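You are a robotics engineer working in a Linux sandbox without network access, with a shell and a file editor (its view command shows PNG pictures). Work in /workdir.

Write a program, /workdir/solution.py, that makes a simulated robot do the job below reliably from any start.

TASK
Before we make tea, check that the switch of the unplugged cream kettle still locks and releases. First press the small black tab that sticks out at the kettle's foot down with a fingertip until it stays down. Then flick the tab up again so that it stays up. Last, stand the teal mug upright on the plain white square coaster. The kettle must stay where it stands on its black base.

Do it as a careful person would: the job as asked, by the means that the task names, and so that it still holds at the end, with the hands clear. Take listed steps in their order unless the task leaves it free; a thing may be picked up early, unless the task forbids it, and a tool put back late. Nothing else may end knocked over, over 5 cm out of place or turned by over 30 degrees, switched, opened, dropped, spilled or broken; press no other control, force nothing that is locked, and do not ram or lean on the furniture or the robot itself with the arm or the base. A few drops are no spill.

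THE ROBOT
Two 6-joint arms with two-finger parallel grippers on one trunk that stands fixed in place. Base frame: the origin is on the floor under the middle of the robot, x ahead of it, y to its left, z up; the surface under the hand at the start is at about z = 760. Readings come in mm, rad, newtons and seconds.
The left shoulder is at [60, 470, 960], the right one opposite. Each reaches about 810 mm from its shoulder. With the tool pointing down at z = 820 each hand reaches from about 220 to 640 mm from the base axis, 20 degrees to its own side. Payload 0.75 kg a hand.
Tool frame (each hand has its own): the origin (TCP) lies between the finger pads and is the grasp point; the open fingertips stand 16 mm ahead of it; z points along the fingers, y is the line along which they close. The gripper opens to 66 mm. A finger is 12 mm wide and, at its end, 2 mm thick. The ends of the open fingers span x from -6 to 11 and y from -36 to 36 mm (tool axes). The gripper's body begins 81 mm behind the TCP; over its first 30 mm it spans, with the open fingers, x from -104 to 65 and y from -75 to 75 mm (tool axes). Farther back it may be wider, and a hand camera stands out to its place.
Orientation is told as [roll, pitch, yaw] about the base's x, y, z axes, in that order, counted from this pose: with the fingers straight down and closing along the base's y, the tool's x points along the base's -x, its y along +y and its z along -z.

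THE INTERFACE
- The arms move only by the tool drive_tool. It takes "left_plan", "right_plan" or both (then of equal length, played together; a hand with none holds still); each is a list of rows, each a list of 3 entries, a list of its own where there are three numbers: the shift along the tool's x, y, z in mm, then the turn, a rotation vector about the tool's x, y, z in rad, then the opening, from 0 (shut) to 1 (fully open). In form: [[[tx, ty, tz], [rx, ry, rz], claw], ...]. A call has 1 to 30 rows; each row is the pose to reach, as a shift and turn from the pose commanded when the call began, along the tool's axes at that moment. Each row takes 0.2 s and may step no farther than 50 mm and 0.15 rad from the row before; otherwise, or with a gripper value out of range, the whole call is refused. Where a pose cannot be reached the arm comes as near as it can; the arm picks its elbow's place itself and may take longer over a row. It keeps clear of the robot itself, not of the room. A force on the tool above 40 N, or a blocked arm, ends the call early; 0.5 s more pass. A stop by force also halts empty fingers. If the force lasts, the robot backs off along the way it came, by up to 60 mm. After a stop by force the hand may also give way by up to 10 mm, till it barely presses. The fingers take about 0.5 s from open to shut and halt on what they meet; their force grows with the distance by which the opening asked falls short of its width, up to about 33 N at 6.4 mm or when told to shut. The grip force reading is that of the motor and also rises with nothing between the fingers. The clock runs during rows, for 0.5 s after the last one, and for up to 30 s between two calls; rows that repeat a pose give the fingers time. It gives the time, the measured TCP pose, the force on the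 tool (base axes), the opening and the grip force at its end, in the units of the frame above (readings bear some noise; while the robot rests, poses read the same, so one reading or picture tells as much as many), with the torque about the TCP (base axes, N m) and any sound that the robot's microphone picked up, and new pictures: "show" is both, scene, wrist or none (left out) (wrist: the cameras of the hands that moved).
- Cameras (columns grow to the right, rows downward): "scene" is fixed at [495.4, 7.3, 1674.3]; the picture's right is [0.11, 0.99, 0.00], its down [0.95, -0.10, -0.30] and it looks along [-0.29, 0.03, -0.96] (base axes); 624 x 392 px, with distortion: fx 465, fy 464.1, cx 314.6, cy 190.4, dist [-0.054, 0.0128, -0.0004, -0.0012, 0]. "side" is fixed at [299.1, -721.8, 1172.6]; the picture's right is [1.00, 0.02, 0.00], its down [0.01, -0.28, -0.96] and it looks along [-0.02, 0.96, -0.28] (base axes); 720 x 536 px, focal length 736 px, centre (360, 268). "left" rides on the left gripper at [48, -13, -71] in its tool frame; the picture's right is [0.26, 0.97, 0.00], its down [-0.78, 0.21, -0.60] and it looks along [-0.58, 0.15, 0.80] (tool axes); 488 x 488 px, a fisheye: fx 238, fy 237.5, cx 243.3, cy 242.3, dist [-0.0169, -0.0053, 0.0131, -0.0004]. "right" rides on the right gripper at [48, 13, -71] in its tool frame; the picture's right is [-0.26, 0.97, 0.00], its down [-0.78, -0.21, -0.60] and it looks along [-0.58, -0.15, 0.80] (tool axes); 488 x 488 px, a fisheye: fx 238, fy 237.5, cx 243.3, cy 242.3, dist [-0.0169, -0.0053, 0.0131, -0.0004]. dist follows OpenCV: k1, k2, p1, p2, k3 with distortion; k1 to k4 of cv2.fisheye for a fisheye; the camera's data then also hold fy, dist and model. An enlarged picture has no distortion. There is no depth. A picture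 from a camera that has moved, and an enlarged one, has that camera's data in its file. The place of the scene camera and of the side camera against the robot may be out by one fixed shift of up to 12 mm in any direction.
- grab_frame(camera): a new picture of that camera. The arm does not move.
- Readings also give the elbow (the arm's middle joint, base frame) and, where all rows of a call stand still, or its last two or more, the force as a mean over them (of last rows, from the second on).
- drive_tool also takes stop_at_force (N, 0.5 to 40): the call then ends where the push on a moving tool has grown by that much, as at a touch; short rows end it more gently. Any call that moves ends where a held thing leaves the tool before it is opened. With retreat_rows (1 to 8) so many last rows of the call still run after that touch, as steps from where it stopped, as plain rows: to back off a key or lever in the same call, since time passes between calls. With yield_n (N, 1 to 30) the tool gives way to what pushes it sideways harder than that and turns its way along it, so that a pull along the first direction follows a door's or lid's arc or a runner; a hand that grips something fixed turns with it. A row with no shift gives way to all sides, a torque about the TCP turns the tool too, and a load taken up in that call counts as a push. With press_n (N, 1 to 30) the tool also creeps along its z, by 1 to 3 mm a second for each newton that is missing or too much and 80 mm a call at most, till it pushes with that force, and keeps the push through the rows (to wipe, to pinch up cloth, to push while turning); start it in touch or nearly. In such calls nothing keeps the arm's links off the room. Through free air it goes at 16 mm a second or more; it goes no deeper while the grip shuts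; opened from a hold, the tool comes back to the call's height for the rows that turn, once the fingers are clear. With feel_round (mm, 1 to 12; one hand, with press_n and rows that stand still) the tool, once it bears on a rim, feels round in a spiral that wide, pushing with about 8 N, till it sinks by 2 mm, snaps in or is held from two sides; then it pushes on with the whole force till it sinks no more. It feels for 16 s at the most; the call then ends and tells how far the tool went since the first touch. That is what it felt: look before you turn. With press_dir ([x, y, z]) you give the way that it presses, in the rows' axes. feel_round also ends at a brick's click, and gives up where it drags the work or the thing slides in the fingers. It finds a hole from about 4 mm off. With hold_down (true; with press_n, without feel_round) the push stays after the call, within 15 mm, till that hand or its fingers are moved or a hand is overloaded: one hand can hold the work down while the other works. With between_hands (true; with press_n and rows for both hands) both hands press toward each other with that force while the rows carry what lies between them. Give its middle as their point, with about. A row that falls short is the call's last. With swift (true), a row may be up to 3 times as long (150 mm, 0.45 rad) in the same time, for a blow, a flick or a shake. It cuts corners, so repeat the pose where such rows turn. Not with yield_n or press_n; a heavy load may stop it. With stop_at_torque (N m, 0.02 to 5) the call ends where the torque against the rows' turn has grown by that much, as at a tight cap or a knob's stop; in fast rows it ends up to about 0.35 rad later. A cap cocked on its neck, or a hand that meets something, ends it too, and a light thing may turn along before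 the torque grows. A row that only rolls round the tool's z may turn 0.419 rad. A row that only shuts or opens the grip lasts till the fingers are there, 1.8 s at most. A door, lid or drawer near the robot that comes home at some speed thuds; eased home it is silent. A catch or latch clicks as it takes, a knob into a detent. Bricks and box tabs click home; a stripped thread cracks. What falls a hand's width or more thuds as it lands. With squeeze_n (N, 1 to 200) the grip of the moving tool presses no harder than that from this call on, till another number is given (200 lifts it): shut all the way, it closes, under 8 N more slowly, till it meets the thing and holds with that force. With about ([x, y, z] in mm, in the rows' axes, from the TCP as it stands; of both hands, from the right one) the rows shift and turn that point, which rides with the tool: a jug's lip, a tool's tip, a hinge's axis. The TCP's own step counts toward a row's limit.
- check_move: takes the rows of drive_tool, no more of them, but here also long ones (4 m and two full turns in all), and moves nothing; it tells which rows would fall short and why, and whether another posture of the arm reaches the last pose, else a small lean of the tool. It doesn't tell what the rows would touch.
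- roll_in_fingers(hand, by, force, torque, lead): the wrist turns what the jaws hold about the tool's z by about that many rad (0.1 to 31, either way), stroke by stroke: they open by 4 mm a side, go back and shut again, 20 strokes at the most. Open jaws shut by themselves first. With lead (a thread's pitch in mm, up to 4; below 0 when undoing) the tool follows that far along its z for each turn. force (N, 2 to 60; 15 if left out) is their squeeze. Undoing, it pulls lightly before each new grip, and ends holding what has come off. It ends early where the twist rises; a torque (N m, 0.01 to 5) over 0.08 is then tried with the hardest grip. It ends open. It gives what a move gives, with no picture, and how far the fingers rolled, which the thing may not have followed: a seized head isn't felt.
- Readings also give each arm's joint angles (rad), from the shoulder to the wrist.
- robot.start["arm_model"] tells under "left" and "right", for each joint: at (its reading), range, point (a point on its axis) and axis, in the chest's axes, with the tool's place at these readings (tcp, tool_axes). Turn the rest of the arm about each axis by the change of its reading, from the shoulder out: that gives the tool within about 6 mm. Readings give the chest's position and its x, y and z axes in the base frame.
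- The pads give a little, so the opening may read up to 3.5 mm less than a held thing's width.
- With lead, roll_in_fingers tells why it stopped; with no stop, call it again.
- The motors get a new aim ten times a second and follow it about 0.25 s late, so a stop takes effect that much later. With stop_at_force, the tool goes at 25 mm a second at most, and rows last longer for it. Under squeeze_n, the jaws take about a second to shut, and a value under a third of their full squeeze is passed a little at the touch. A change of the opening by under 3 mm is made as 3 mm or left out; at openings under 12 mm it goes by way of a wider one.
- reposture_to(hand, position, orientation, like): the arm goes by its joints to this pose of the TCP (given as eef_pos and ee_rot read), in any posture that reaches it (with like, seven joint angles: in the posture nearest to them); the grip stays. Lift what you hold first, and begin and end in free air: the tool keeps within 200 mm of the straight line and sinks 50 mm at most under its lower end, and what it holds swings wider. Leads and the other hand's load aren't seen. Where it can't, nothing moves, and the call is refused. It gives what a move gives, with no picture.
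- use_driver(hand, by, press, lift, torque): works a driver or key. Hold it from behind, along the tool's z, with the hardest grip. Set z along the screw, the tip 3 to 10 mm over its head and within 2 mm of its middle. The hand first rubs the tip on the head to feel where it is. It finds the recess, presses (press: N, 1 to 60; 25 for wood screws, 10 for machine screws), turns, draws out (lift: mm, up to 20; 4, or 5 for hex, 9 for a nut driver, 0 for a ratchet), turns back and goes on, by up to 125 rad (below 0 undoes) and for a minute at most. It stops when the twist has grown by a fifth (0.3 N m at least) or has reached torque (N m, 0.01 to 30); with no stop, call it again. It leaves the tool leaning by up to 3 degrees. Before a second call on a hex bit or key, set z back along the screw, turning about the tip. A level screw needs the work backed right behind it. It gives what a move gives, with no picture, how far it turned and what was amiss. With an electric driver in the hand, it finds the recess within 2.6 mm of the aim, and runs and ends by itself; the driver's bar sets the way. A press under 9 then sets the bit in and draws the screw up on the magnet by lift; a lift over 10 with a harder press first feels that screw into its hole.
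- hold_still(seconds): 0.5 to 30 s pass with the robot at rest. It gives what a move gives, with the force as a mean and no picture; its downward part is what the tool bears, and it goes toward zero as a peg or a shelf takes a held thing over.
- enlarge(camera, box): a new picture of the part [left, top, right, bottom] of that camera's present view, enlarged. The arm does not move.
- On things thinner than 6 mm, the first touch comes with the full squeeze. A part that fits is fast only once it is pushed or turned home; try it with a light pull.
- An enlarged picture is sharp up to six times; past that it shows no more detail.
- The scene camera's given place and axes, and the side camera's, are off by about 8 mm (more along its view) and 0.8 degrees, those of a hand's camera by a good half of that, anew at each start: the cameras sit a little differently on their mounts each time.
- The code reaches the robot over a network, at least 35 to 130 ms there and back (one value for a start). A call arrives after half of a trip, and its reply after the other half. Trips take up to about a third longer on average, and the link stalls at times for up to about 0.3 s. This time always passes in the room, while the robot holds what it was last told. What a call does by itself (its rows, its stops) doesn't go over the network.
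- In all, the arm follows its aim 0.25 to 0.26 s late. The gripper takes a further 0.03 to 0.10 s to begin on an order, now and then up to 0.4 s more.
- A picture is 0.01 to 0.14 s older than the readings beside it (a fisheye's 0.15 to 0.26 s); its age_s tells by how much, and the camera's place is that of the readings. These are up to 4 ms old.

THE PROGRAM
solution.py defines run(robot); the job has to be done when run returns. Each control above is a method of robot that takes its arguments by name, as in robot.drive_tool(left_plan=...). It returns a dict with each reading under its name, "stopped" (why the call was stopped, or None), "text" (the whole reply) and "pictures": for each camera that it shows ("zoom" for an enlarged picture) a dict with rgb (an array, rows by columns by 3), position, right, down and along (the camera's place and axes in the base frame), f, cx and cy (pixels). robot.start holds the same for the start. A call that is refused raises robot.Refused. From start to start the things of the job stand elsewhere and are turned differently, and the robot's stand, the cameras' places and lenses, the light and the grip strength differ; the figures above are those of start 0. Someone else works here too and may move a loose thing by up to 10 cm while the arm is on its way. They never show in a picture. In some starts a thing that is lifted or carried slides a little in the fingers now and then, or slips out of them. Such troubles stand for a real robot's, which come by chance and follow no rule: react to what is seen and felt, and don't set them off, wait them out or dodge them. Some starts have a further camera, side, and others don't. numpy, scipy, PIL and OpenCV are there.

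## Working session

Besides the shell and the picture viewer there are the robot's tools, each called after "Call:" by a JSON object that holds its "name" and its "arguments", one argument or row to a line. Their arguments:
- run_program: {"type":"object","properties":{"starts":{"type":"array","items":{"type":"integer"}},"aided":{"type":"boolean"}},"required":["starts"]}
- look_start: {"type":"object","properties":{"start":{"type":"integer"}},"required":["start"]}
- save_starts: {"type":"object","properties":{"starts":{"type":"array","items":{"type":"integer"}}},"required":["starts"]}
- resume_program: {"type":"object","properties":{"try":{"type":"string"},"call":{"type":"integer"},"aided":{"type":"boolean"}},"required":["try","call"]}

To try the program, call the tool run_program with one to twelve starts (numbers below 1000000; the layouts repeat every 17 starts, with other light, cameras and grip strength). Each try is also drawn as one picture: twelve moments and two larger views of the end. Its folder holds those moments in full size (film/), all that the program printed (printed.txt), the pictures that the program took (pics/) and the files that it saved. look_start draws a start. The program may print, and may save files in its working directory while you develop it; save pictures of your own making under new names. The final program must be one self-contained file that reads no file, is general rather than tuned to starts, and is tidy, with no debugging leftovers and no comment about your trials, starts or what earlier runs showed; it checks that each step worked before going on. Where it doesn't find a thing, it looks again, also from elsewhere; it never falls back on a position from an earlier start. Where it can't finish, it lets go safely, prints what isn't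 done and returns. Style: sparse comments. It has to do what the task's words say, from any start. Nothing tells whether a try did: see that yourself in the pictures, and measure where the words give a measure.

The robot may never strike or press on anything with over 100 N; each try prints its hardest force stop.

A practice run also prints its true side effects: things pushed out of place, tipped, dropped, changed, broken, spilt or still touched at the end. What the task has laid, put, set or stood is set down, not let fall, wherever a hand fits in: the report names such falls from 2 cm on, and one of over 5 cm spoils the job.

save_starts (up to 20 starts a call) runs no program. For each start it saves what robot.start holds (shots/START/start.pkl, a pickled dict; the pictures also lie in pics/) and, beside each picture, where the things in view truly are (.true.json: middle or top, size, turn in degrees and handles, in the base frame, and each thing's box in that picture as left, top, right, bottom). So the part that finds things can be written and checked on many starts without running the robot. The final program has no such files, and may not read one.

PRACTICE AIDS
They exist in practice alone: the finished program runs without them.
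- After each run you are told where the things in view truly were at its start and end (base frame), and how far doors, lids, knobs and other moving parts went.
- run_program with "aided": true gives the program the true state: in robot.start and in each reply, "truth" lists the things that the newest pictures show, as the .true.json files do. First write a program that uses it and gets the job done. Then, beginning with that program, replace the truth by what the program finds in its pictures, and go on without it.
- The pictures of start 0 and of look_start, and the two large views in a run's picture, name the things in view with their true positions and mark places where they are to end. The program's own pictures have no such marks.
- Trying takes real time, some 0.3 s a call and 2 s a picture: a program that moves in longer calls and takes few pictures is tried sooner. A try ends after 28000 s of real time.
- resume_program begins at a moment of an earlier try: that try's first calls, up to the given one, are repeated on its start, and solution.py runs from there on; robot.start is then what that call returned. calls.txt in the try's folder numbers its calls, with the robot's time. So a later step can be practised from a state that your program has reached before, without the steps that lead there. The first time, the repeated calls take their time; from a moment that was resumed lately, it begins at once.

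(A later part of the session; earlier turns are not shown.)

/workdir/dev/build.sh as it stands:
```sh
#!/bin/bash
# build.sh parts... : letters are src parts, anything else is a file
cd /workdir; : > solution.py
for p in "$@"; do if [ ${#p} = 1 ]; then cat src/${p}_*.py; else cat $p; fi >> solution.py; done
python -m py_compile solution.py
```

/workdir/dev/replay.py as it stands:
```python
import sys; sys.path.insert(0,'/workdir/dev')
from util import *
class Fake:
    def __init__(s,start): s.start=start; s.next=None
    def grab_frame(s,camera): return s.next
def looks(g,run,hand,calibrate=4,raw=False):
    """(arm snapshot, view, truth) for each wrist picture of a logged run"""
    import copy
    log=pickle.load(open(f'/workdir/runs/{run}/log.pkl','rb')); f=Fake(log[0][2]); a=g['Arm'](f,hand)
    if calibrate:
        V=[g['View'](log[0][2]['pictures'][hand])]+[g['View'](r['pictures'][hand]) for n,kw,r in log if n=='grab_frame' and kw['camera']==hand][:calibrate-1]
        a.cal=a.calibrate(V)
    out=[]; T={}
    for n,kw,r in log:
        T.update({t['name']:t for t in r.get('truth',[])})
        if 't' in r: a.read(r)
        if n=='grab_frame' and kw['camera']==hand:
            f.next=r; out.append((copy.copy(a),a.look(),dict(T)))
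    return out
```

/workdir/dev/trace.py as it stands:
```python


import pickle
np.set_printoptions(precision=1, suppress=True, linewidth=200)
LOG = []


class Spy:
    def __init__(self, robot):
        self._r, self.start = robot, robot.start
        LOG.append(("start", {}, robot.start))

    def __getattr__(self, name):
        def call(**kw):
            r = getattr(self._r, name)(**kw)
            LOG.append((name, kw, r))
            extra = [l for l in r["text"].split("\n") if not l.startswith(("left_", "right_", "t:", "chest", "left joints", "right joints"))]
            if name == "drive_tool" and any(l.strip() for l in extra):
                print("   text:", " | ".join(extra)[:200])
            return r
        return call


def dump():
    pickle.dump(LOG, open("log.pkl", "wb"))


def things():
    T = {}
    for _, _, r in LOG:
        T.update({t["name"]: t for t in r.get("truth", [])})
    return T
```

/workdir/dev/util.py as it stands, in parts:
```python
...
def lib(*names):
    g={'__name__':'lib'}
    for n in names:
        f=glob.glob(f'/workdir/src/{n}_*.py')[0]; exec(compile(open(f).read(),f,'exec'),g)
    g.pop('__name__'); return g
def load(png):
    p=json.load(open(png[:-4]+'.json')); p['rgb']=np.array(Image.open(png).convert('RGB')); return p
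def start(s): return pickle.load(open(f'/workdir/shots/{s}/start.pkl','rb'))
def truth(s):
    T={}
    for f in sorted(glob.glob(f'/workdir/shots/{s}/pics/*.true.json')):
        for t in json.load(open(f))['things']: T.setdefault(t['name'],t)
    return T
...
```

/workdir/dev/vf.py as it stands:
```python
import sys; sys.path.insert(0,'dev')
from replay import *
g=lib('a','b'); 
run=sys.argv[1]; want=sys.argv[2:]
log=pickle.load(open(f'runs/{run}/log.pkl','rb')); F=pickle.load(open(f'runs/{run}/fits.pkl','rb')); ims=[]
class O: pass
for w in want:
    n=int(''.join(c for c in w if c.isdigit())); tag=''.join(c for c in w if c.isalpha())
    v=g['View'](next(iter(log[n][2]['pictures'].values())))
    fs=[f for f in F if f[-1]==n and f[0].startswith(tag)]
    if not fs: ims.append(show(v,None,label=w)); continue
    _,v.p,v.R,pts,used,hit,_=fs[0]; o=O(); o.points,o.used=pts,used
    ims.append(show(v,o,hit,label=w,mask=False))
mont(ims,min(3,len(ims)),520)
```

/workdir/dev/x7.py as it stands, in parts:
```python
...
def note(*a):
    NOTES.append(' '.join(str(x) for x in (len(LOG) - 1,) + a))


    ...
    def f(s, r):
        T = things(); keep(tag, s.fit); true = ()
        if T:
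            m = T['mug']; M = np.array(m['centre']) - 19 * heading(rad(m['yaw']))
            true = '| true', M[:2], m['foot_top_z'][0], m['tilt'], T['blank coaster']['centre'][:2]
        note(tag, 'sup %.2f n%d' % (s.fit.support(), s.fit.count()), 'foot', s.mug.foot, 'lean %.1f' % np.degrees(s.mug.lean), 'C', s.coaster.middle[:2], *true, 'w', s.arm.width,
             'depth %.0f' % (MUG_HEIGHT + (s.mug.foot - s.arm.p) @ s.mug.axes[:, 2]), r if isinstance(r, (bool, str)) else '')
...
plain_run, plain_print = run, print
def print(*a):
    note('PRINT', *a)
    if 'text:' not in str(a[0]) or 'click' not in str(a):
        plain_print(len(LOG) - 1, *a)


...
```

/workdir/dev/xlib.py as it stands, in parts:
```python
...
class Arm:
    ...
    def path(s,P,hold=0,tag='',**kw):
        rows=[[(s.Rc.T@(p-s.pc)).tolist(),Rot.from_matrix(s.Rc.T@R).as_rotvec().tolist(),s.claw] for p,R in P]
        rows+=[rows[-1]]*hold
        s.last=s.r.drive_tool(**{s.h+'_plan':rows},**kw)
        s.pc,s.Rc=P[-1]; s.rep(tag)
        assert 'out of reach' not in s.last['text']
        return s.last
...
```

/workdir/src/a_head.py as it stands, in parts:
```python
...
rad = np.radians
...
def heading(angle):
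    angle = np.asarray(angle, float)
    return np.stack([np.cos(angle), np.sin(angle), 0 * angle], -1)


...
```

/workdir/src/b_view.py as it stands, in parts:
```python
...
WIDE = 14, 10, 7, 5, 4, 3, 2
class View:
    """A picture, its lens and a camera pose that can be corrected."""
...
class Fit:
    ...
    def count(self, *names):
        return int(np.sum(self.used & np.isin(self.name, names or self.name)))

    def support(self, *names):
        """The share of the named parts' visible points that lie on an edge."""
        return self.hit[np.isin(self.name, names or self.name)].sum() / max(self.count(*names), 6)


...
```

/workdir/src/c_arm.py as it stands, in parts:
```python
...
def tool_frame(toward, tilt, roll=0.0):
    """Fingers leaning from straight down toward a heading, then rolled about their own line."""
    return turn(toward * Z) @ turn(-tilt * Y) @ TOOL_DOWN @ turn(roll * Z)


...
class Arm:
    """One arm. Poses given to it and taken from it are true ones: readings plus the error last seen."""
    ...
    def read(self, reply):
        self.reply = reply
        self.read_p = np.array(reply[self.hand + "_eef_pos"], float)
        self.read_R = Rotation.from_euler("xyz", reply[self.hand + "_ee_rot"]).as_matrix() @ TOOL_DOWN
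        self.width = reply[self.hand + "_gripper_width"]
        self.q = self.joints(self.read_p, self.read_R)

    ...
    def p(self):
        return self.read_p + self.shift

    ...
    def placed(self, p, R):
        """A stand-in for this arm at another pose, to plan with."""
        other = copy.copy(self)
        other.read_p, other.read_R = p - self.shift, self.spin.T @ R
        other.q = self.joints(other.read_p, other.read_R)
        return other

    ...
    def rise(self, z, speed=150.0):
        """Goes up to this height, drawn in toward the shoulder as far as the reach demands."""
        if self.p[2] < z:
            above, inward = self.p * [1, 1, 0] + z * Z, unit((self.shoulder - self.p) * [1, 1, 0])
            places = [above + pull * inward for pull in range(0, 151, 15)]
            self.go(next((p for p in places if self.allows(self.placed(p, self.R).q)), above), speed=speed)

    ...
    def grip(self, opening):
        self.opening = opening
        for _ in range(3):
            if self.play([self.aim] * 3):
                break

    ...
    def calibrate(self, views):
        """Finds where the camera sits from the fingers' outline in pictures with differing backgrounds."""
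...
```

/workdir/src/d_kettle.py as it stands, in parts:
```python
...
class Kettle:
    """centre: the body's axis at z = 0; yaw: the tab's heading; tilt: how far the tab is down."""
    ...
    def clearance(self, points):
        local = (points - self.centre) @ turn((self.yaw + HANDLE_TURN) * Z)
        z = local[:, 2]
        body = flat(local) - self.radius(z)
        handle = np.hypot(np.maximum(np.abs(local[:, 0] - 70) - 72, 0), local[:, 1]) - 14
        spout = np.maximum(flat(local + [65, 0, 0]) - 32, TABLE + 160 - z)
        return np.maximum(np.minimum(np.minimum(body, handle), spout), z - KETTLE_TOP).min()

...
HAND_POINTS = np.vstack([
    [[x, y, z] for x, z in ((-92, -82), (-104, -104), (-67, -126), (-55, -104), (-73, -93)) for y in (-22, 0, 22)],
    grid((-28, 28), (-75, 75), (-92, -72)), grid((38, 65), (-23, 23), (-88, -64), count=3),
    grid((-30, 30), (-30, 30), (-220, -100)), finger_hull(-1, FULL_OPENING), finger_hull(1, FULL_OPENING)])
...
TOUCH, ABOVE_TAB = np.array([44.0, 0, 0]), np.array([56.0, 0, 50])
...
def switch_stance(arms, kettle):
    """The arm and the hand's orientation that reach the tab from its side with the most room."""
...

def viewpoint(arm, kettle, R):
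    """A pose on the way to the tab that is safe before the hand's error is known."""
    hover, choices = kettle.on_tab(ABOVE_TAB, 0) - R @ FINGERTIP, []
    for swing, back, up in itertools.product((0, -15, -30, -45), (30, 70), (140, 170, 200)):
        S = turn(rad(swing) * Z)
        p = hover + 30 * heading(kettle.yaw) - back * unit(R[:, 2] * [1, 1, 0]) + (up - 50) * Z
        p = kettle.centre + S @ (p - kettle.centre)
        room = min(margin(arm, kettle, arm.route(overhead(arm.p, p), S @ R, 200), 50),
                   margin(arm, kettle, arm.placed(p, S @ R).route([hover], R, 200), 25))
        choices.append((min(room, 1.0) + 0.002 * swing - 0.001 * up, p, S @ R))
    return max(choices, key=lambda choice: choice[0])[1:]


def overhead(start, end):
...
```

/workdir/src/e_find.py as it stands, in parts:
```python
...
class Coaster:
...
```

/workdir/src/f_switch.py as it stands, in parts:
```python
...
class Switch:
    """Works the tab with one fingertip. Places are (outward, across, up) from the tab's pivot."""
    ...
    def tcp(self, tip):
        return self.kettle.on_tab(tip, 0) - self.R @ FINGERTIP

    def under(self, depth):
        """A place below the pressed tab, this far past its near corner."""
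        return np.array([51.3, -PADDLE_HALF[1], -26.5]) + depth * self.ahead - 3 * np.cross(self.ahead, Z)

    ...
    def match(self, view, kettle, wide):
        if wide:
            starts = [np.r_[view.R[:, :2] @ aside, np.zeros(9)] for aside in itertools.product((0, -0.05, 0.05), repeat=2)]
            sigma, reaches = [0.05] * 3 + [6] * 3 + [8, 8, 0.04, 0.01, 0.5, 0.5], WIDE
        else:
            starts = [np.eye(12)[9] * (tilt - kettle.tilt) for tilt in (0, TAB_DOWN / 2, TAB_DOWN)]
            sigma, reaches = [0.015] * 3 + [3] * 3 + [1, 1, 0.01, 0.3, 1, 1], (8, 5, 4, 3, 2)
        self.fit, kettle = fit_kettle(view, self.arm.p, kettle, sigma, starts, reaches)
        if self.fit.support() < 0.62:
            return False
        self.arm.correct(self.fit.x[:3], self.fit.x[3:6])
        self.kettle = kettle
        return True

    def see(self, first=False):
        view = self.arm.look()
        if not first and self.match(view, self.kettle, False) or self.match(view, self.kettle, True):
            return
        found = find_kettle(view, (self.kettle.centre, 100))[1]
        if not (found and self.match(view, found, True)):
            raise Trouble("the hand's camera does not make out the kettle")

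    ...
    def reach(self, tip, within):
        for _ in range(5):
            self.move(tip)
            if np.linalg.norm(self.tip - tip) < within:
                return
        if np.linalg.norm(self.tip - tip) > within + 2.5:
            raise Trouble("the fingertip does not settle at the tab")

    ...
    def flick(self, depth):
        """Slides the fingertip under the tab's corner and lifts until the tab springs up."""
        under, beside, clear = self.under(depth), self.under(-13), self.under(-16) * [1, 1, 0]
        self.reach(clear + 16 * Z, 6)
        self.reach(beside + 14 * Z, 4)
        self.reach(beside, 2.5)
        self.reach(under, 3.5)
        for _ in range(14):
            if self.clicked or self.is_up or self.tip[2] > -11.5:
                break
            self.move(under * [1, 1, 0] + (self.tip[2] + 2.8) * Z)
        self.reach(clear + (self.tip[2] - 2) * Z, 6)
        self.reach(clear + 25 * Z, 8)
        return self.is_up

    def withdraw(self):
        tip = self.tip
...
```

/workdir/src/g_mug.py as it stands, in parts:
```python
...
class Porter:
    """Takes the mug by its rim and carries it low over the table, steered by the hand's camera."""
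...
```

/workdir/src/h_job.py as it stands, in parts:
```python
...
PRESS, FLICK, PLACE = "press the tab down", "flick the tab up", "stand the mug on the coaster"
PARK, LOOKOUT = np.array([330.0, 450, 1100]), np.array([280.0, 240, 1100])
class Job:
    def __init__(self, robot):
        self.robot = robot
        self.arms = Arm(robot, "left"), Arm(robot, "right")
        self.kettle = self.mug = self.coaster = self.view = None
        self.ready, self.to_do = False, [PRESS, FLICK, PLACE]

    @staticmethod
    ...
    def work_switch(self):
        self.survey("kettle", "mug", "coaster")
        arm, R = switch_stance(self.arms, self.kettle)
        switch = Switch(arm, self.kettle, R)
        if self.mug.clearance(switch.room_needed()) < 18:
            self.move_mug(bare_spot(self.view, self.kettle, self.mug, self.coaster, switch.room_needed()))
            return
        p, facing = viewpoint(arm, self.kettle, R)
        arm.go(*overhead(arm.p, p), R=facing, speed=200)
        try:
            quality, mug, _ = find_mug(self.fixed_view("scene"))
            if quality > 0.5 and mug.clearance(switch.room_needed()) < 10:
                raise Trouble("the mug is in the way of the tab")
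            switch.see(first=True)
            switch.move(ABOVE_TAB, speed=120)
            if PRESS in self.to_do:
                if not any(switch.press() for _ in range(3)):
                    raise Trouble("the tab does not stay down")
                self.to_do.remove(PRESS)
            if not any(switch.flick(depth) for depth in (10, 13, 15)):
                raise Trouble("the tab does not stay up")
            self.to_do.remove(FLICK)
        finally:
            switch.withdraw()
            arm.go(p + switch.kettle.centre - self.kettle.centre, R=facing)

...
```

```bash
cd /workdir && grep -E ' tip |PRINT' runs/013_start132/notes.txt; echo; grep -E ' tip |PRINT' runs/012_start115/notes.txt; echo; grep -E ' tip |PRINT' runs/013_start113/notes.txt | head -8; python dev/vf.py 013_start132 59 67 77 79 89 97
```

```text
55 tip [103.7 -19.1 141.5] tilt -0.0 sup 0.89 0.99 n18 
57 tip [55.8 -0.9 49.8] tilt -0.0 sup 0.90 1.00 n15 
59 tip [44.9  0.8 25.5] tilt 0.0 sup 0.84 0.98 n13 
61 tip [43.3  0.8 14.8] tilt -0.0 sup 0.88 1.00 n10 
63 tip [42.1  0.4 12.4] tilt 0.1 sup 0.89 1.00 n10 
65 tip [46.   0.2  7.1] tilt 0.2 sup 0.87 1.00 n8 
67 tip [44.7  1.3  6.8] tilt 0.5 sup 0.86 1.00 n8 
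68 PRINT    text: heard: click
69 tip [44.4 -0.3  0.9] tilt 10.1 sup 0.87 1.00 n11 
71 tip [42.8 -2.8 15.2] tilt 14.1 sup 0.89 1.00 n18 
73 tip [ 62.4 -23.1  17.9] tilt 14.0 sup 0.85 1.00 n16 
75 tip [ 60.3 -24.5 -12.1] tilt 14.0 sup 0.86 1.00 n10 
77 tip [ 59.8 -21.1 -25.3] tilt 14.0 sup 0.88 0.00 n0 
79 tip [ 58.5 -22.  -27. ] tilt 14.0 sup 0.89 0.00 n0 
81 tip [ 41.3 -12.3 -26.6] tilt 13.9 sup 0.84 1.00 n10 
83 tip [ 42.7  -8.3 -26.5] tilt 13.8 sup 0.85 1.00 n10 
85 tip [ 39.5  -7.  -23.6] tilt 13.8 sup 0.81 1.00 n7 
87 tip [ 42.8  -8.5 -21.4] tilt 13.7 sup 0.81 1.00 n8 
89 tip [ 44.   -8.7 -21.1] tilt 13.9 sup 0.84 1.00 n8 
91 tip [ 43.1 -10.  -19.5] tilt 13.1 sup 0.89 1.00 n8 
93 tip [ 42.1  -9.1 -18. ] tilt 10.6 sup 0.82 1.00 n8 
94 PRINT    text: heard: click
95 tip [ 40.2  -8.9 -13.2] tilt 6.0 sup 0.84 0.50 n6 
97 tip [ 59.9 -22.8 -11.7] tilt 6.0 sup 0.86 0.00 n0 
99 tip [ 61.3 -27.   23.9] tilt -0.2 sup 0.85 1.00 n10 
138 PRINT done

47 tip [116.7 -10.3 139.2] tilt -0.0 sup 0.89 0.98 n15 
49 tip [56.3  1.4 47. ] tilt 0.0 sup 0.84 1.00 n12 
51 tip [45.   0.3 26.4] tilt 0.2 sup 0.88 1.00 n10 
53 tip [43.   0.  13.4] tilt 0.1 sup 0.92 1.00 n10 
55 tip [44.3  2.2 12.9] tilt 0.1 sup 0.91 0.00 n0 
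57 tip [42.8  0.3  9.7] tilt 0.1 sup 0.91 0.00 n0 
59 tip [45.1  0.4  6.2] tilt 2.8 sup 0.90 0.67 n4 
61 tip [45.1 -0.1  2.3] tilt 5.5 sup 0.91 1.00 n10 
62 PRINT    text: heard: click
63 tip [43.3 -1.5 -1.4] tilt 14.2 sup 0.90 1.00 n11 
65 tip [43.  -0.7 16.9] tilt 14.2 sup 0.92 1.00 n16 
67 tip [ 62.3 -23.   15.5] tilt 14.2 sup 0.91 0.98 n14 
69 tip [ 59.3 -23.7 -11. ] tilt 13.8 sup 0.93 0.83 n5 
71 tip [ 58.6 -22.7 -25. ] tilt 13.8 sup 0.94 0.00 n0 
73 tip [ 43.3 -10.6 -27.8] tilt 13.8 sup 0.96 0.00 n0 
75 tip [ 41.2  -8.  -24.2] tilt 13.8 sup 0.91 0.17 n1 
77 tip [ 43.7  -9.  -24.8] tilt 13.8 sup 0.92 0.00 n0 
79 tip [ 40.1  -9.  -21.9] tilt 13.6 sup 0.93 1.00 n8 
81 tip [ 40.4  -9.1 -21.1] tilt 12.9 sup 0.93 0.50 n3 
83 tip [ 41.3  -9.6 -20.1] tilt 12.4 sup 0.91 0.50 n3 
85 tip [ 42.5  -9.9 -17.8] tilt 12.0 sup 0.92 0.46 n4 
86 PRINT    text: heard: click
87 tip [ 42.8  -6.8 -10.9] tilt 8.6 sup 0.93 0.33 n2 
89 tip [ 62.  -22.3 -10.1] tilt 8.6 sup 0.90 0.00 n0 
91 tip [ 60.1 -28.4  25. ] tilt -0.5 sup 0.85 0.17 n1 
128 PRINT done

14 tip [  76.  -151.7  156.9] tilt -0.0 sup 0.89 0.83 n39 
16 tip [48.4 -5.2 47.4] tilt -0.6 sup 0.64 0.51 n22 
18 tip [44.1 -1.2 26.1] tilt -0.6 sup 0.79 0.97 n18 
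20 tip [44.   0.5 11.3] tilt -0.9 sup 0.77 0.97 n17 
22 tip [45.5  0.5  9.6] tilt -0.4 sup 0.78 0.95 n17 
24 tip [44.  -0.   6.9] tilt 0.0 sup 0.72 0.86 n17 
25 PRINT    text: heard: click
26 tip [43.4 -0.3  2.3] tilt 7.6 sup 0.75 0.87 n17 
```

View /workdir/pics/a.png

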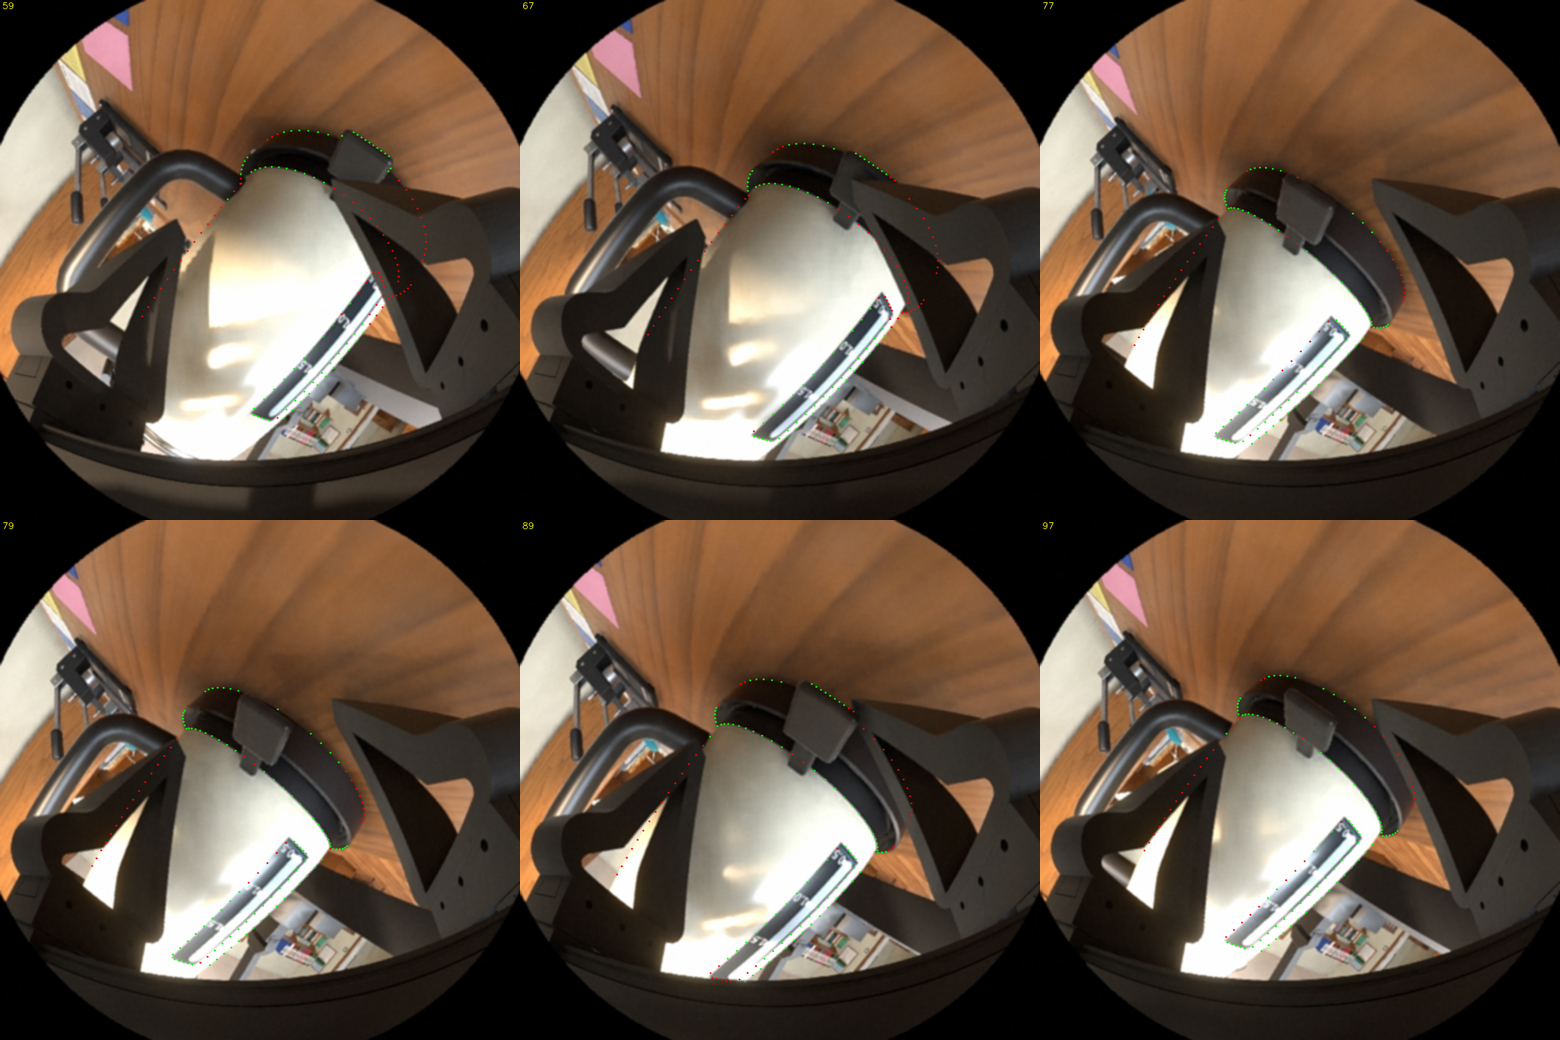

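```bash
cd /workdir && cat > dev/clear.py <<'EOF'
import sys; sys.path.insert(0,'dev')
from replay import *
g=lib('a','b','c','d','e','f'); globals().update(g)
for s in (0,2,7,13,6,8,16):
    st=start(s); T=truth(s); f=Fake(st); arms=Arm(f,'left'),Arm(f,'right')
    k=Kettle(np.r_[T['kettle base']['centre'][:2],0.],rad(295))
    arm,R=switch_stance(arms,k); sw=Switch(arm,k,R)
    slant=np.degrees(np.arctan2(sw.ahead[1],sw.ahead[0]))
    out=[]
    for tip in (TOUCH+13*Z,TOUCH-3*Z,sw.under(-13),sw.under(10),sw.under(10)+[-4,0,8],sw.under(15)):
        P=sw.tcp(tip)+HAND_POINTS@R.T; c=[k.clearance(p[None]) for p in P]; out.append((round(min(c)),HAND_POINTS[np.argmin(c)].round()[1:].tolist()))
    print(s,k.centre[:2],arm.hand,'slant %.0f'%slant,'tilt %.0f'%np.degrees(np.arccos(-R[2,2])),'y',R[:,1],out, sw.under(10))
EOF
python dev/clear.py; python - <<'EOF'
import pickle,numpy as np
L=pickle.load(open('/workdir/runs/013_start132/log.pkl','rb'))
for i,(n,kw,r) in enumerate(L):
    if n=='drive_tool' and 54<i<101: print(i,r['right_force'],end='; ')
EOF
```

```text
0 [350. 270.] left slant 125 tilt 55 y [-0.43 -0.4  -0.81] [(35, [-32.0, 15.0]), (33, [-32.0, 15.0]), (37, [-35.0, 15.0]), (28, [-32.0, 15.0]), (25, [-32.0, 15.0]), (26, [-32.0, 15.0])] [ 43.11  -6.23 -26.5 ]
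2 [400. 270.] left slant 120 tilt 55 y [-0.47 -0.36 -0.81] [(33, [-22.0, -82.0]), (31, [-22.0, -82.0]), (39, [-32.0, 15.0]), (31, [32.0, 15.0]), (28, [32.0, 15.0]), (28, [-22.0, -82.0])] [ 43.7   -5.54 -26.5 ]
7 [400. 220.] left slant 110 tilt 55 y [-0.41 -0.41 -0.82] [(22, [-63.0, -50.0]), (20, [-63.0, -50.0]), (31, [-47.0, -15.0]), (19, [-63.0, -50.0]), (16, [-63.0, -50.0]), (17, [-63.0, -50.0])] [ 45.06  -4.33 -26.5 ]
13 [400. 170.] right slant 140 tilt 50 y [-0.49 -0.49 -0.72] [(33, [-32.0, 15.0]), (31, [-32.0, 15.0]), (37, [-35.0, 15.0]), (23, [-32.0, 15.0]), (20, [-32.0, 15.0]), (21, [-32.0, 15.0])] [ 41.71  -8.57 -26.5 ]
6 [350. 270.] left slant 125 tilt 55 y [-0.43 -0.4  -0.81] [(35, [-32.0, 15.0]), (33, [-32.0, 15.0]), (37, [-35.0, 15.0]), (28, [-32.0, 15.0]), (25, [-32.0, 15.0]), (26, [-32.0, 15.0])] [ 43.11  -6.23 -26.5 ]
8 [350. 170.] left slant 110 tilt 55 y [-0.41 -0.41 -0.82] [(22, [-63.0, -50.0]), (20, [-63.0, -50.0]), (31, [-47.0, -15.0]), (19, [-63.0, -50.0]), (16, [-63.0, -50.0]), (17, [-63.0, -50.0])] [ 45.06  -4.33 -26.5 ]
16 [350. 270.] left slant 125 tilt 55 y [-0.43 -0.4  -0.81] [(35, [-32.0, 15.0]), (33, [-32.0, 15.0]), (37, [-35.0, 15.0]), (28, [-32.0, 15.0]), (25, [-32.0, 15.0]), (26, [-32.0, 15.0])] [ 43.11  -6.23 -26.5 ]
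56 [-13.9, -15.4, 3.9]; 58 [-11.6, -13.4, 5.4]; 60 [-9.6, -10.5, 5.4]; 62 [-10.0, -10.8, 5.7]; 64 [-15.4, -15.5, 4.8]; 66 [4.2, 4.5, 4.7]; 68 [-1.3, -2.1, 4.1]; 70 [-2.3, -1.0, -8.4]; 72 [15.3, 15.2, -9.0]; 74 [-10.5, -12.6, 7.7]; 76 [-12.4, -11.7, 7.8]; 78 [14.3, 14.2, -10.7]; 80 [-14.1, -14.9, 7.4]; 82 [-14.1, -14.3, 6.7]; 84 [6.8, 6.8, -7.6]; 86 [13.2, 16.5, -11.2]; 88 [11.4, 13.4, -10.0]; 90 [-3.9, -4.6, -8.2]; 92 [2.6, 0.1, -8.7]; 94 [-2.5, -0.7, -6.4]; 96 [14.2, 14.6, -9.9]; 98 [13.6, 14.7, -9.8]; 100 [-17.2, -16.3, 1.7]; 
```

```bash
cd /workdir && python - <<'EOF'
def sub(path, old, new):
    s = open(path).read()
    assert s.count(old) == 1, (path, old, s.count(old))
    open(path, 'w').write(s.replace(old, new))
sub('src/f_switch.py', '''            starts = [np.r_[view.R[:, :2] @ aside, np.zeros(9)] for aside in itertools.product((0, -0.05, 0.05), repeat=2)]
            sigma, reaches = [0.05] * 3 + [6] * 3 + [8, 8, 0.04, 0.01, 0.5, 0.5], WIDE
''', '''            starts = [np.r_[view.R[:, :2] @ aside, np.zeros(5), yaw, np.zeros(3)]
                      for aside in itertools.product((0, -0.07, 0.07), repeat=2) for yaw in (0, -0.15, 0.15)]
            sigma, reaches = [0.05] * 3 + [6] * 3 + [12, 12, 0.06, 0.01, 0.5, 0.5], WIDE
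''')
EOF
cat > dev/tfirst.py <<'EOF'
import sys,time,re; sys.path.insert(0,'dev')
from replay import *
import copy
from multiprocessing import Pool
g=lib('a','b','c','d','e','f'); globals().update(g)
def one(run):
    notes=open(f'runs/{run}/notes.txt').read().split('\n'); rng=np.random.default_rng(1)
    i=next(i for i,l in enumerate(notes) if ' tip ' in l); n=int(notes[i].split()[0])
    sv=[l for l in notes[:i] if ' survey ' in l][-1]; v=[float(x) for x in re.findall(r'-?\d+\.?\d*',sv.split('survey')[1])]
    k=Kettle(np.array(v[:3]),rad(v[3]))
    log=pickle.load(open(f'runs/{run}/log.pkl','rb')); hand=log[n][1]['camera']; f=Fake(log[0][2]); a=Arm(f,hand)
    a.calibrate([View(log[0][2]['pictures'][hand])]+[View(r['pictures'][hand]) for nm,kw,r in log if nm=='grab_frame' and kw['camera']==hand][:2])
    a.read([r for nm,kw,r in log[:n] if nm=='drive_tool'][-1]); f.next=log[n][2]; out=[]
    for t in range(int(sys.argv[1])):
        kk=k if t==0 else Kettle(k.centre+15*heading(rng.uniform(0,7)),k.yaw+rng.normal()*0.03)
        s=Switch(copy.copy(a),kk,a.R); t0=time.time()
        try: s.see(first=True); ok='' 
        except Trouble: ok='FAIL'
        out.append('%.2f/%.2f%s'%(s.fit.support(),s.fit.support('tab'),ok))
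    return run,' '.join(out),'%.1fs'%(time.time()-t0), s.tip
if __name__=='__main__':
    runs=sorted(r.split('/')[1] for r in glob.glob('runs/01[1-9]*/notes.txt') if re.search(sys.argv[2],r))
    for r in Pool(2).imap(one,runs): print(*r,flush=True)
EOF
OMP_NUM_THREADS=1 timeout 560 python dev/tfirst.py 4 .
```

```text
011_start18 0.93/0.88 0.93/0.88 0.93/0.88 0.93/0.88 5.7s [  72.21 -142.42  142.55]
011_start20 0.93/0.85 0.93/0.85 0.93/0.85 0.92/0.85 6.6s [  20.63 -168.12  140.28]
011_start22 0.93/0.89 0.93/0.89 0.93/0.89 0.92/0.89 5.3s [   8.15 -177.69  168.56]
011_start25 0.93/1.00 0.93/1.00 0.92/1.00 0.93/1.00 5.6s [112.3  -74.8  147.79]
011_start26 0.92/0.89 0.91/0.89 0.92/0.89 0.91/0.89 6.4s [  20.82 -152.49  145.02]
011_start27 0.91/0.84 0.92/0.83 0.90/0.81 0.91/0.83 7.1s [  26.56 -200.87  144.08]
011_start28 0.90/0.85 0.89/0.86 0.91/0.85 0.90/0.86 5.4s [  28.94 -182.54  183.8 ]
011_start31 0.89/0.82 0.90/0.82 0.89/0.82 0.90/0.82 5.6s [   9.06 -195.54  176.84]
012_start101 0.93/0.89 0.94/0.89 0.92/0.89 0.94/0.89 6.6s [  20.49 -180.49  171.03]
012_start102 0.92/0.83 0.93/0.83 0.92/0.83 0.94/0.83 5.8s [  41.36 -197.89  179.19]
012_start103 0.89/0.81 0.89/0.81 0.90/0.81 0.89/0.81 6.9s [  29.74 -198.98  175.21]
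012_start104 0.92/0.85 0.92/0.85 0.93/0.85 0.92/0.85 6.5s [  23.03 -179.7   137.24]
012_start105 0.92/0.84 0.91/0.84 0.92/0.84 0.91/0.84 7.0s [  33.74 -191.23  143.1 ]
012_start106 0.93/0.93 0.93/0.93 0.93/0.93 0.93/0.93 6.7s [  65.72 -134.52  138.48]
012_start107 0.95/0.91 0.94/0.91 0.95/0.91 0.94/0.91 8.9s [  11.33 -182.1   167.12]
012_start108 0.92/0.86 0.93/0.86 0.92/0.86 0.93/0.86 8.5s [   9.83 -176.2   163.53]
012_start109 0.88/0.81 0.88/0.81 0.88/0.81 0.89/0.81 6.1s [  23.34 -184.58  182.31]
012_start110 0.90/0.87 0.89/0.87 0.90/0.87 0.90/0.87 6.7s [  16.17 -200.94  180.2 ]
012_start114 0.92/0.84 0.91/0.84 0.92/0.84 0.92/0.84 5.7s [  14.56 -196.16  145.55]
012_start115 0.90/0.98 0.89/0.98 0.87/0.98 0.91/0.98 5.8s [117.16 -10.21 139.05]
013_start111 0.89/0.81 0.89/0.81 0.89/0.81 0.88/0.81 5.2s [   7.17 -165.06  146.89]
013_start112 0.89/0.82 0.88/0.82 0.90/0.82 0.90/0.82 5.0s [  53.92 -179.29  141.53]
013_start113 0.89/0.82 0.88/0.82 0.90/0.82 0.88/0.82 4.7s [  75.99 -152.37  156.68]
013_start116 0.92/0.86 0.94/0.86 0.92/0.86 0.94/0.86 6.7s [  48.59 -161.12  175.79]
013_start117 0.92/0.83 0.92/0.83 0.92/0.83 0.93/0.83 5.0s [  33.9  -183.09  175.58]
013_start118 0.94/0.88 0.94/0.88 0.63/0.03 0.94/0.88 14.0s [  48.75 -164.38  173.38]
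013_start126 0.90/0.87 0.91/0.87 0.90/0.87 0.91/0.87 4.8s [  66.16 -127.18  154.61]
013_start131 0.89/0.84 0.89/0.85 0.89/0.85 0.89/0.85 5.6s [  15.19 -177.03  172.51]
013_start132 0.88/0.99 0.87/0.99 0.87/0.99 0.87/0.99 6.2s [103.89 -19.15 141.49]
013_start133 0.92/1.00 0.94/1.00 0.92/1.00 0.94/1.00 5.4s [ 97.46 -78.07 143.92]
013_start134 0.93/0.88 0.94/0.89 0.93/0.88 0.95/0.89 6.5s [  33.78 -189.91  176.21]
013_start135 0.96/0.95 0.95/0.95 0.96/0.95 0.95/0.95 5.5s [  72.75 -167.44  141.7 ]
```

```bash
cd /workdir && python - <<'EOF'
def sub(path, old, new):
    s = open(path).read()
    assert s.count(old) == 1, (path, old, s.count(old))
    open(path, 'w').write(s.replace(old, new))
sub('src/f_switch.py', '''        if self.fit.support() < 0.62:
''', '''        if self.fit.support() < 0.62 or self.fit.count("tab") > 12 and self.fit.support("tab") < 0.55:
''')
sub('src/f_switch.py', '''        self.reach(clear + 25 * Z, 8)
        return self.is_up
''', '''        self.reach(clear + 25 * Z, 8)
        self.reach(ABOVE_TAB, 8)
        return self.is_up
''')
sub('src/d_kettle.py', '''def viewpoint(arm, kettle, R):
    """A pose on the way to the tab that is safe before the hand's error is known."""
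''', '''def viewpoints(arm, kettle, R):
    """Poses on the way to the tab that are safe before the hand's error is known, the best first."""
''')
sub('src/d_kettle.py', '''        choices.append((min(room, 1.0) + 0.002 * swing - 0.001 * up, p, S @ R))
    return max(choices, key=lambda choice: choice[0])[1:]
''', '''        choices.append((min(room, 1.0) + 0.002 * swing - 0.001 * up, p, S @ R))
    choices.sort(key=lambda choice: -choice[0])
    return [choice[1:] for choice in choices if choice[0] > choices[0][0] - 0.2]
''')
sub('src/h_job.py', '''        p, facing = viewpoint(arm, self.kettle, R)
''', '''        poses = viewpoints(arm, self.kettle, R)
        p, facing = poses[self.visits % len(poses)]
        self.visits += 1
''')
sub('src/h_job.py', '''        self.ready, self.to_do = False, [PRESS, FLICK, PLACE]
''', '''        self.ready, self.visits, self.to_do = False, 0, [PRESS, FLICK, PLACE]
''')
EOF
cat > dev/vp.py <<'EOF'
import sys; sys.path.insert(0,'dev')
from replay import *
g=lib('a','b','c','d','e','f','g','h'); globals().update(g)
for s in (0,2,7,13,8,3,9):
    st=start(s); T=truth(s); f=Fake(st); arms=Arm(f,'left'),Arm(f,'right')
    for e in ((0,0),(20,10),(-20,-10)):
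        k=Kettle(np.r_[T['kettle base']['centre'][:2],0.]+[*e,0],rad(295))
        arm,R=switch_stance(arms,k); a=arm.placed(PARK*[1,arm.side,1],tool_frame(0,0)); V=viewpoints(a,k,R)
        print(s,k.centre[:2],arm.hand,len(V),[(p-k.centre).round().tolist() for p,_ in V[:4]])
EOF
python dev/vp.py
```

```text
0 [350. 270.] left 6 [[-68.0, -191.0, 974.0], [-115.0, -167.0, 1004.0], [-16.0, -202.0, 974.0], [-115.0, -167.0, 974.0]]
0 [370. 280.] left 4 [[-68.0, -191.0, 974.0], [-115.0, -167.0, 974.0], [-16.0, -202.0, 974.0], [-115.0, -167.0, 1004.0]]
0 [330. 260.] left 5 [[-115.0, -167.0, 1004.0], [-16.0, -202.0, 974.0], [-68.0, -191.0, 974.0], [-68.0, -191.0, 1004.0]]
2 [400. 270.] left 2 [[-116.0, -162.0, 974.0], [-70.0, -186.0, 974.0]]
2 [420. 280.] left 2 [[-116.0, -162.0, 974.0], [-70.0, -186.0, 974.0]]
2 [380. 260.] left 3 [[-116.0, -162.0, 974.0], [-70.0, -186.0, 974.0], [-77.0, -155.0, 974.0]]
7 [400. 220.] left 4 [[-118.0, -145.0, 1004.0], [-76.0, -170.0, 1004.0], [-76.0, -170.0, 974.0], [-29.0, -184.0, 974.0]]
7 [420. 230.] left 6 [[-76.0, -170.0, 974.0], [-118.0, -145.0, 1004.0], [-29.0, -184.0, 974.0], [-76.0, -170.0, 1004.0]]
7 [380. 210.] left 4 [[-76.0, -170.0, 1004.0], [-118.0, -145.0, 1004.0], [-29.0, -184.0, 974.0], [-76.0, -170.0, 974.0]]
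13 [400. 170.] right 24 [[69.0, -166.0, 972.0], [59.0, -204.0, 972.0], [69.0, -166.0, 1002.0], [59.0, -204.0, 1002.0]]
13 [420. 180.] right 23 [[62.0, -163.0, 973.0], [48.0, -201.0, 973.0], [62.0, -163.0, 1003.0], [48.0, -201.0, 1003.0]]
13 [380. 160.] left 3 [[-77.0, -165.0, 974.0], [-117.0, -139.0, 974.0], [-77.0, -143.0, 974.0]]
8 [350. 170.] left 3 [[-118.0, -145.0, 1004.0], [-76.0, -170.0, 974.0], [-76.0, -170.0, 1004.0]]
8 [370. 180.] right 23 [[69.0, -166.0, 972.0], [59.0, -204.0, 972.0], [69.0, -166.0, 1002.0], [59.0, -204.0, 1002.0]]
8 [330. 160.] right 24 [[19.0, -186.0, 974.0], [5.0, -164.0, 974.0], [-29.0, -184.0, 974.0], [19.0, -186.0, 1004.0]]
3 [400. 270.] left 2 [[-116.0, -162.0, 974.0], [-70.0, -186.0, 974.0]]
3 [420. 280.] left 2 [[-116.0, -162.0, 974.0], [-70.0, -186.0, 974.0]]
3 [380. 260.] left 3 [[-116.0, -162.0, 974.0], [-70.0, -186.0, 974.0], [-77.0, -155.0, 974.0]]
9 [350. 220.] left 2 [[-117.0, -156.0, 974.0], [-73.0, -181.0, 974.0]]
9 [370. 230.] left 1 [[-117.0, -156.0, 974.0]]
9 [330. 210.] left 3 [[-117.0, -156.0, 974.0], [-73.0, -181.0, 974.0], [-77.0, -153.0, 974.0]]
```

```bash
cd /workdir && cat > dev/x8.py <<'EOF'


STATE = {'steps': 0}
plain_step, plain_take, plain_fixed = Porter.step_toward, Porter.take, Job.fixed_view


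def step_toward(self, goal):
    plain_step(self, goal)
    STATE['steps'] += 1
    arm = self.arm
    if STATE['steps'] == 4 and FAULT in ('regrip', 'empty'):
        note('FAULT', FAULT)
        arm.grip(25)
        if FAULT == 'empty':
            arm.rise(arm.p[2] + 25)
        arm.grip(0)
    if STATE['steps'] == 2 and FAULT == 'coaster':
        note('FAULT', FAULT)
        self.coaster = Coaster(self.coaster.middle + 95 * heading(STATE['way']), self.coaster.yaw + 0.3)


def fixed_view(self, camera):
    pic = dict(self.robot.grab_frame(camera=camera)["pictures"][camera])
    if FAULT == 'blind' or FAULT == 'noscene' and camera == 'scene':
        pic['rgb'] = np.full_like(pic['rgb'], 90)
    return View(pic)


Porter.step_toward, Job.fixed_view = step_toward, fixed_view
logged_run = run


def run(robot):
    global FAULT
    key = int(abs(robot.start['left_eef_pos'][0]) * 10 + abs(robot.start['right_eef_pos'][1]) * 10)
    FAULT = FAULTS[key % len(FAULTS)]
    STATE['way'] = key
    plain_print('fault', FAULT, list(robot.start['pictures']))
    logged_run(robot)
EOF
echo "FAULTS = ['regrip', 'empty', 'coaster']" > dev/f1.py; echo "FAULTS = ['blind', 'noscene']" > dev/f2.py
dev/build.sh a b c d e f g h dev/trace.py dev/x7.py dev/x8.py dev/f1.py && echo ok
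```

```text
ok
```

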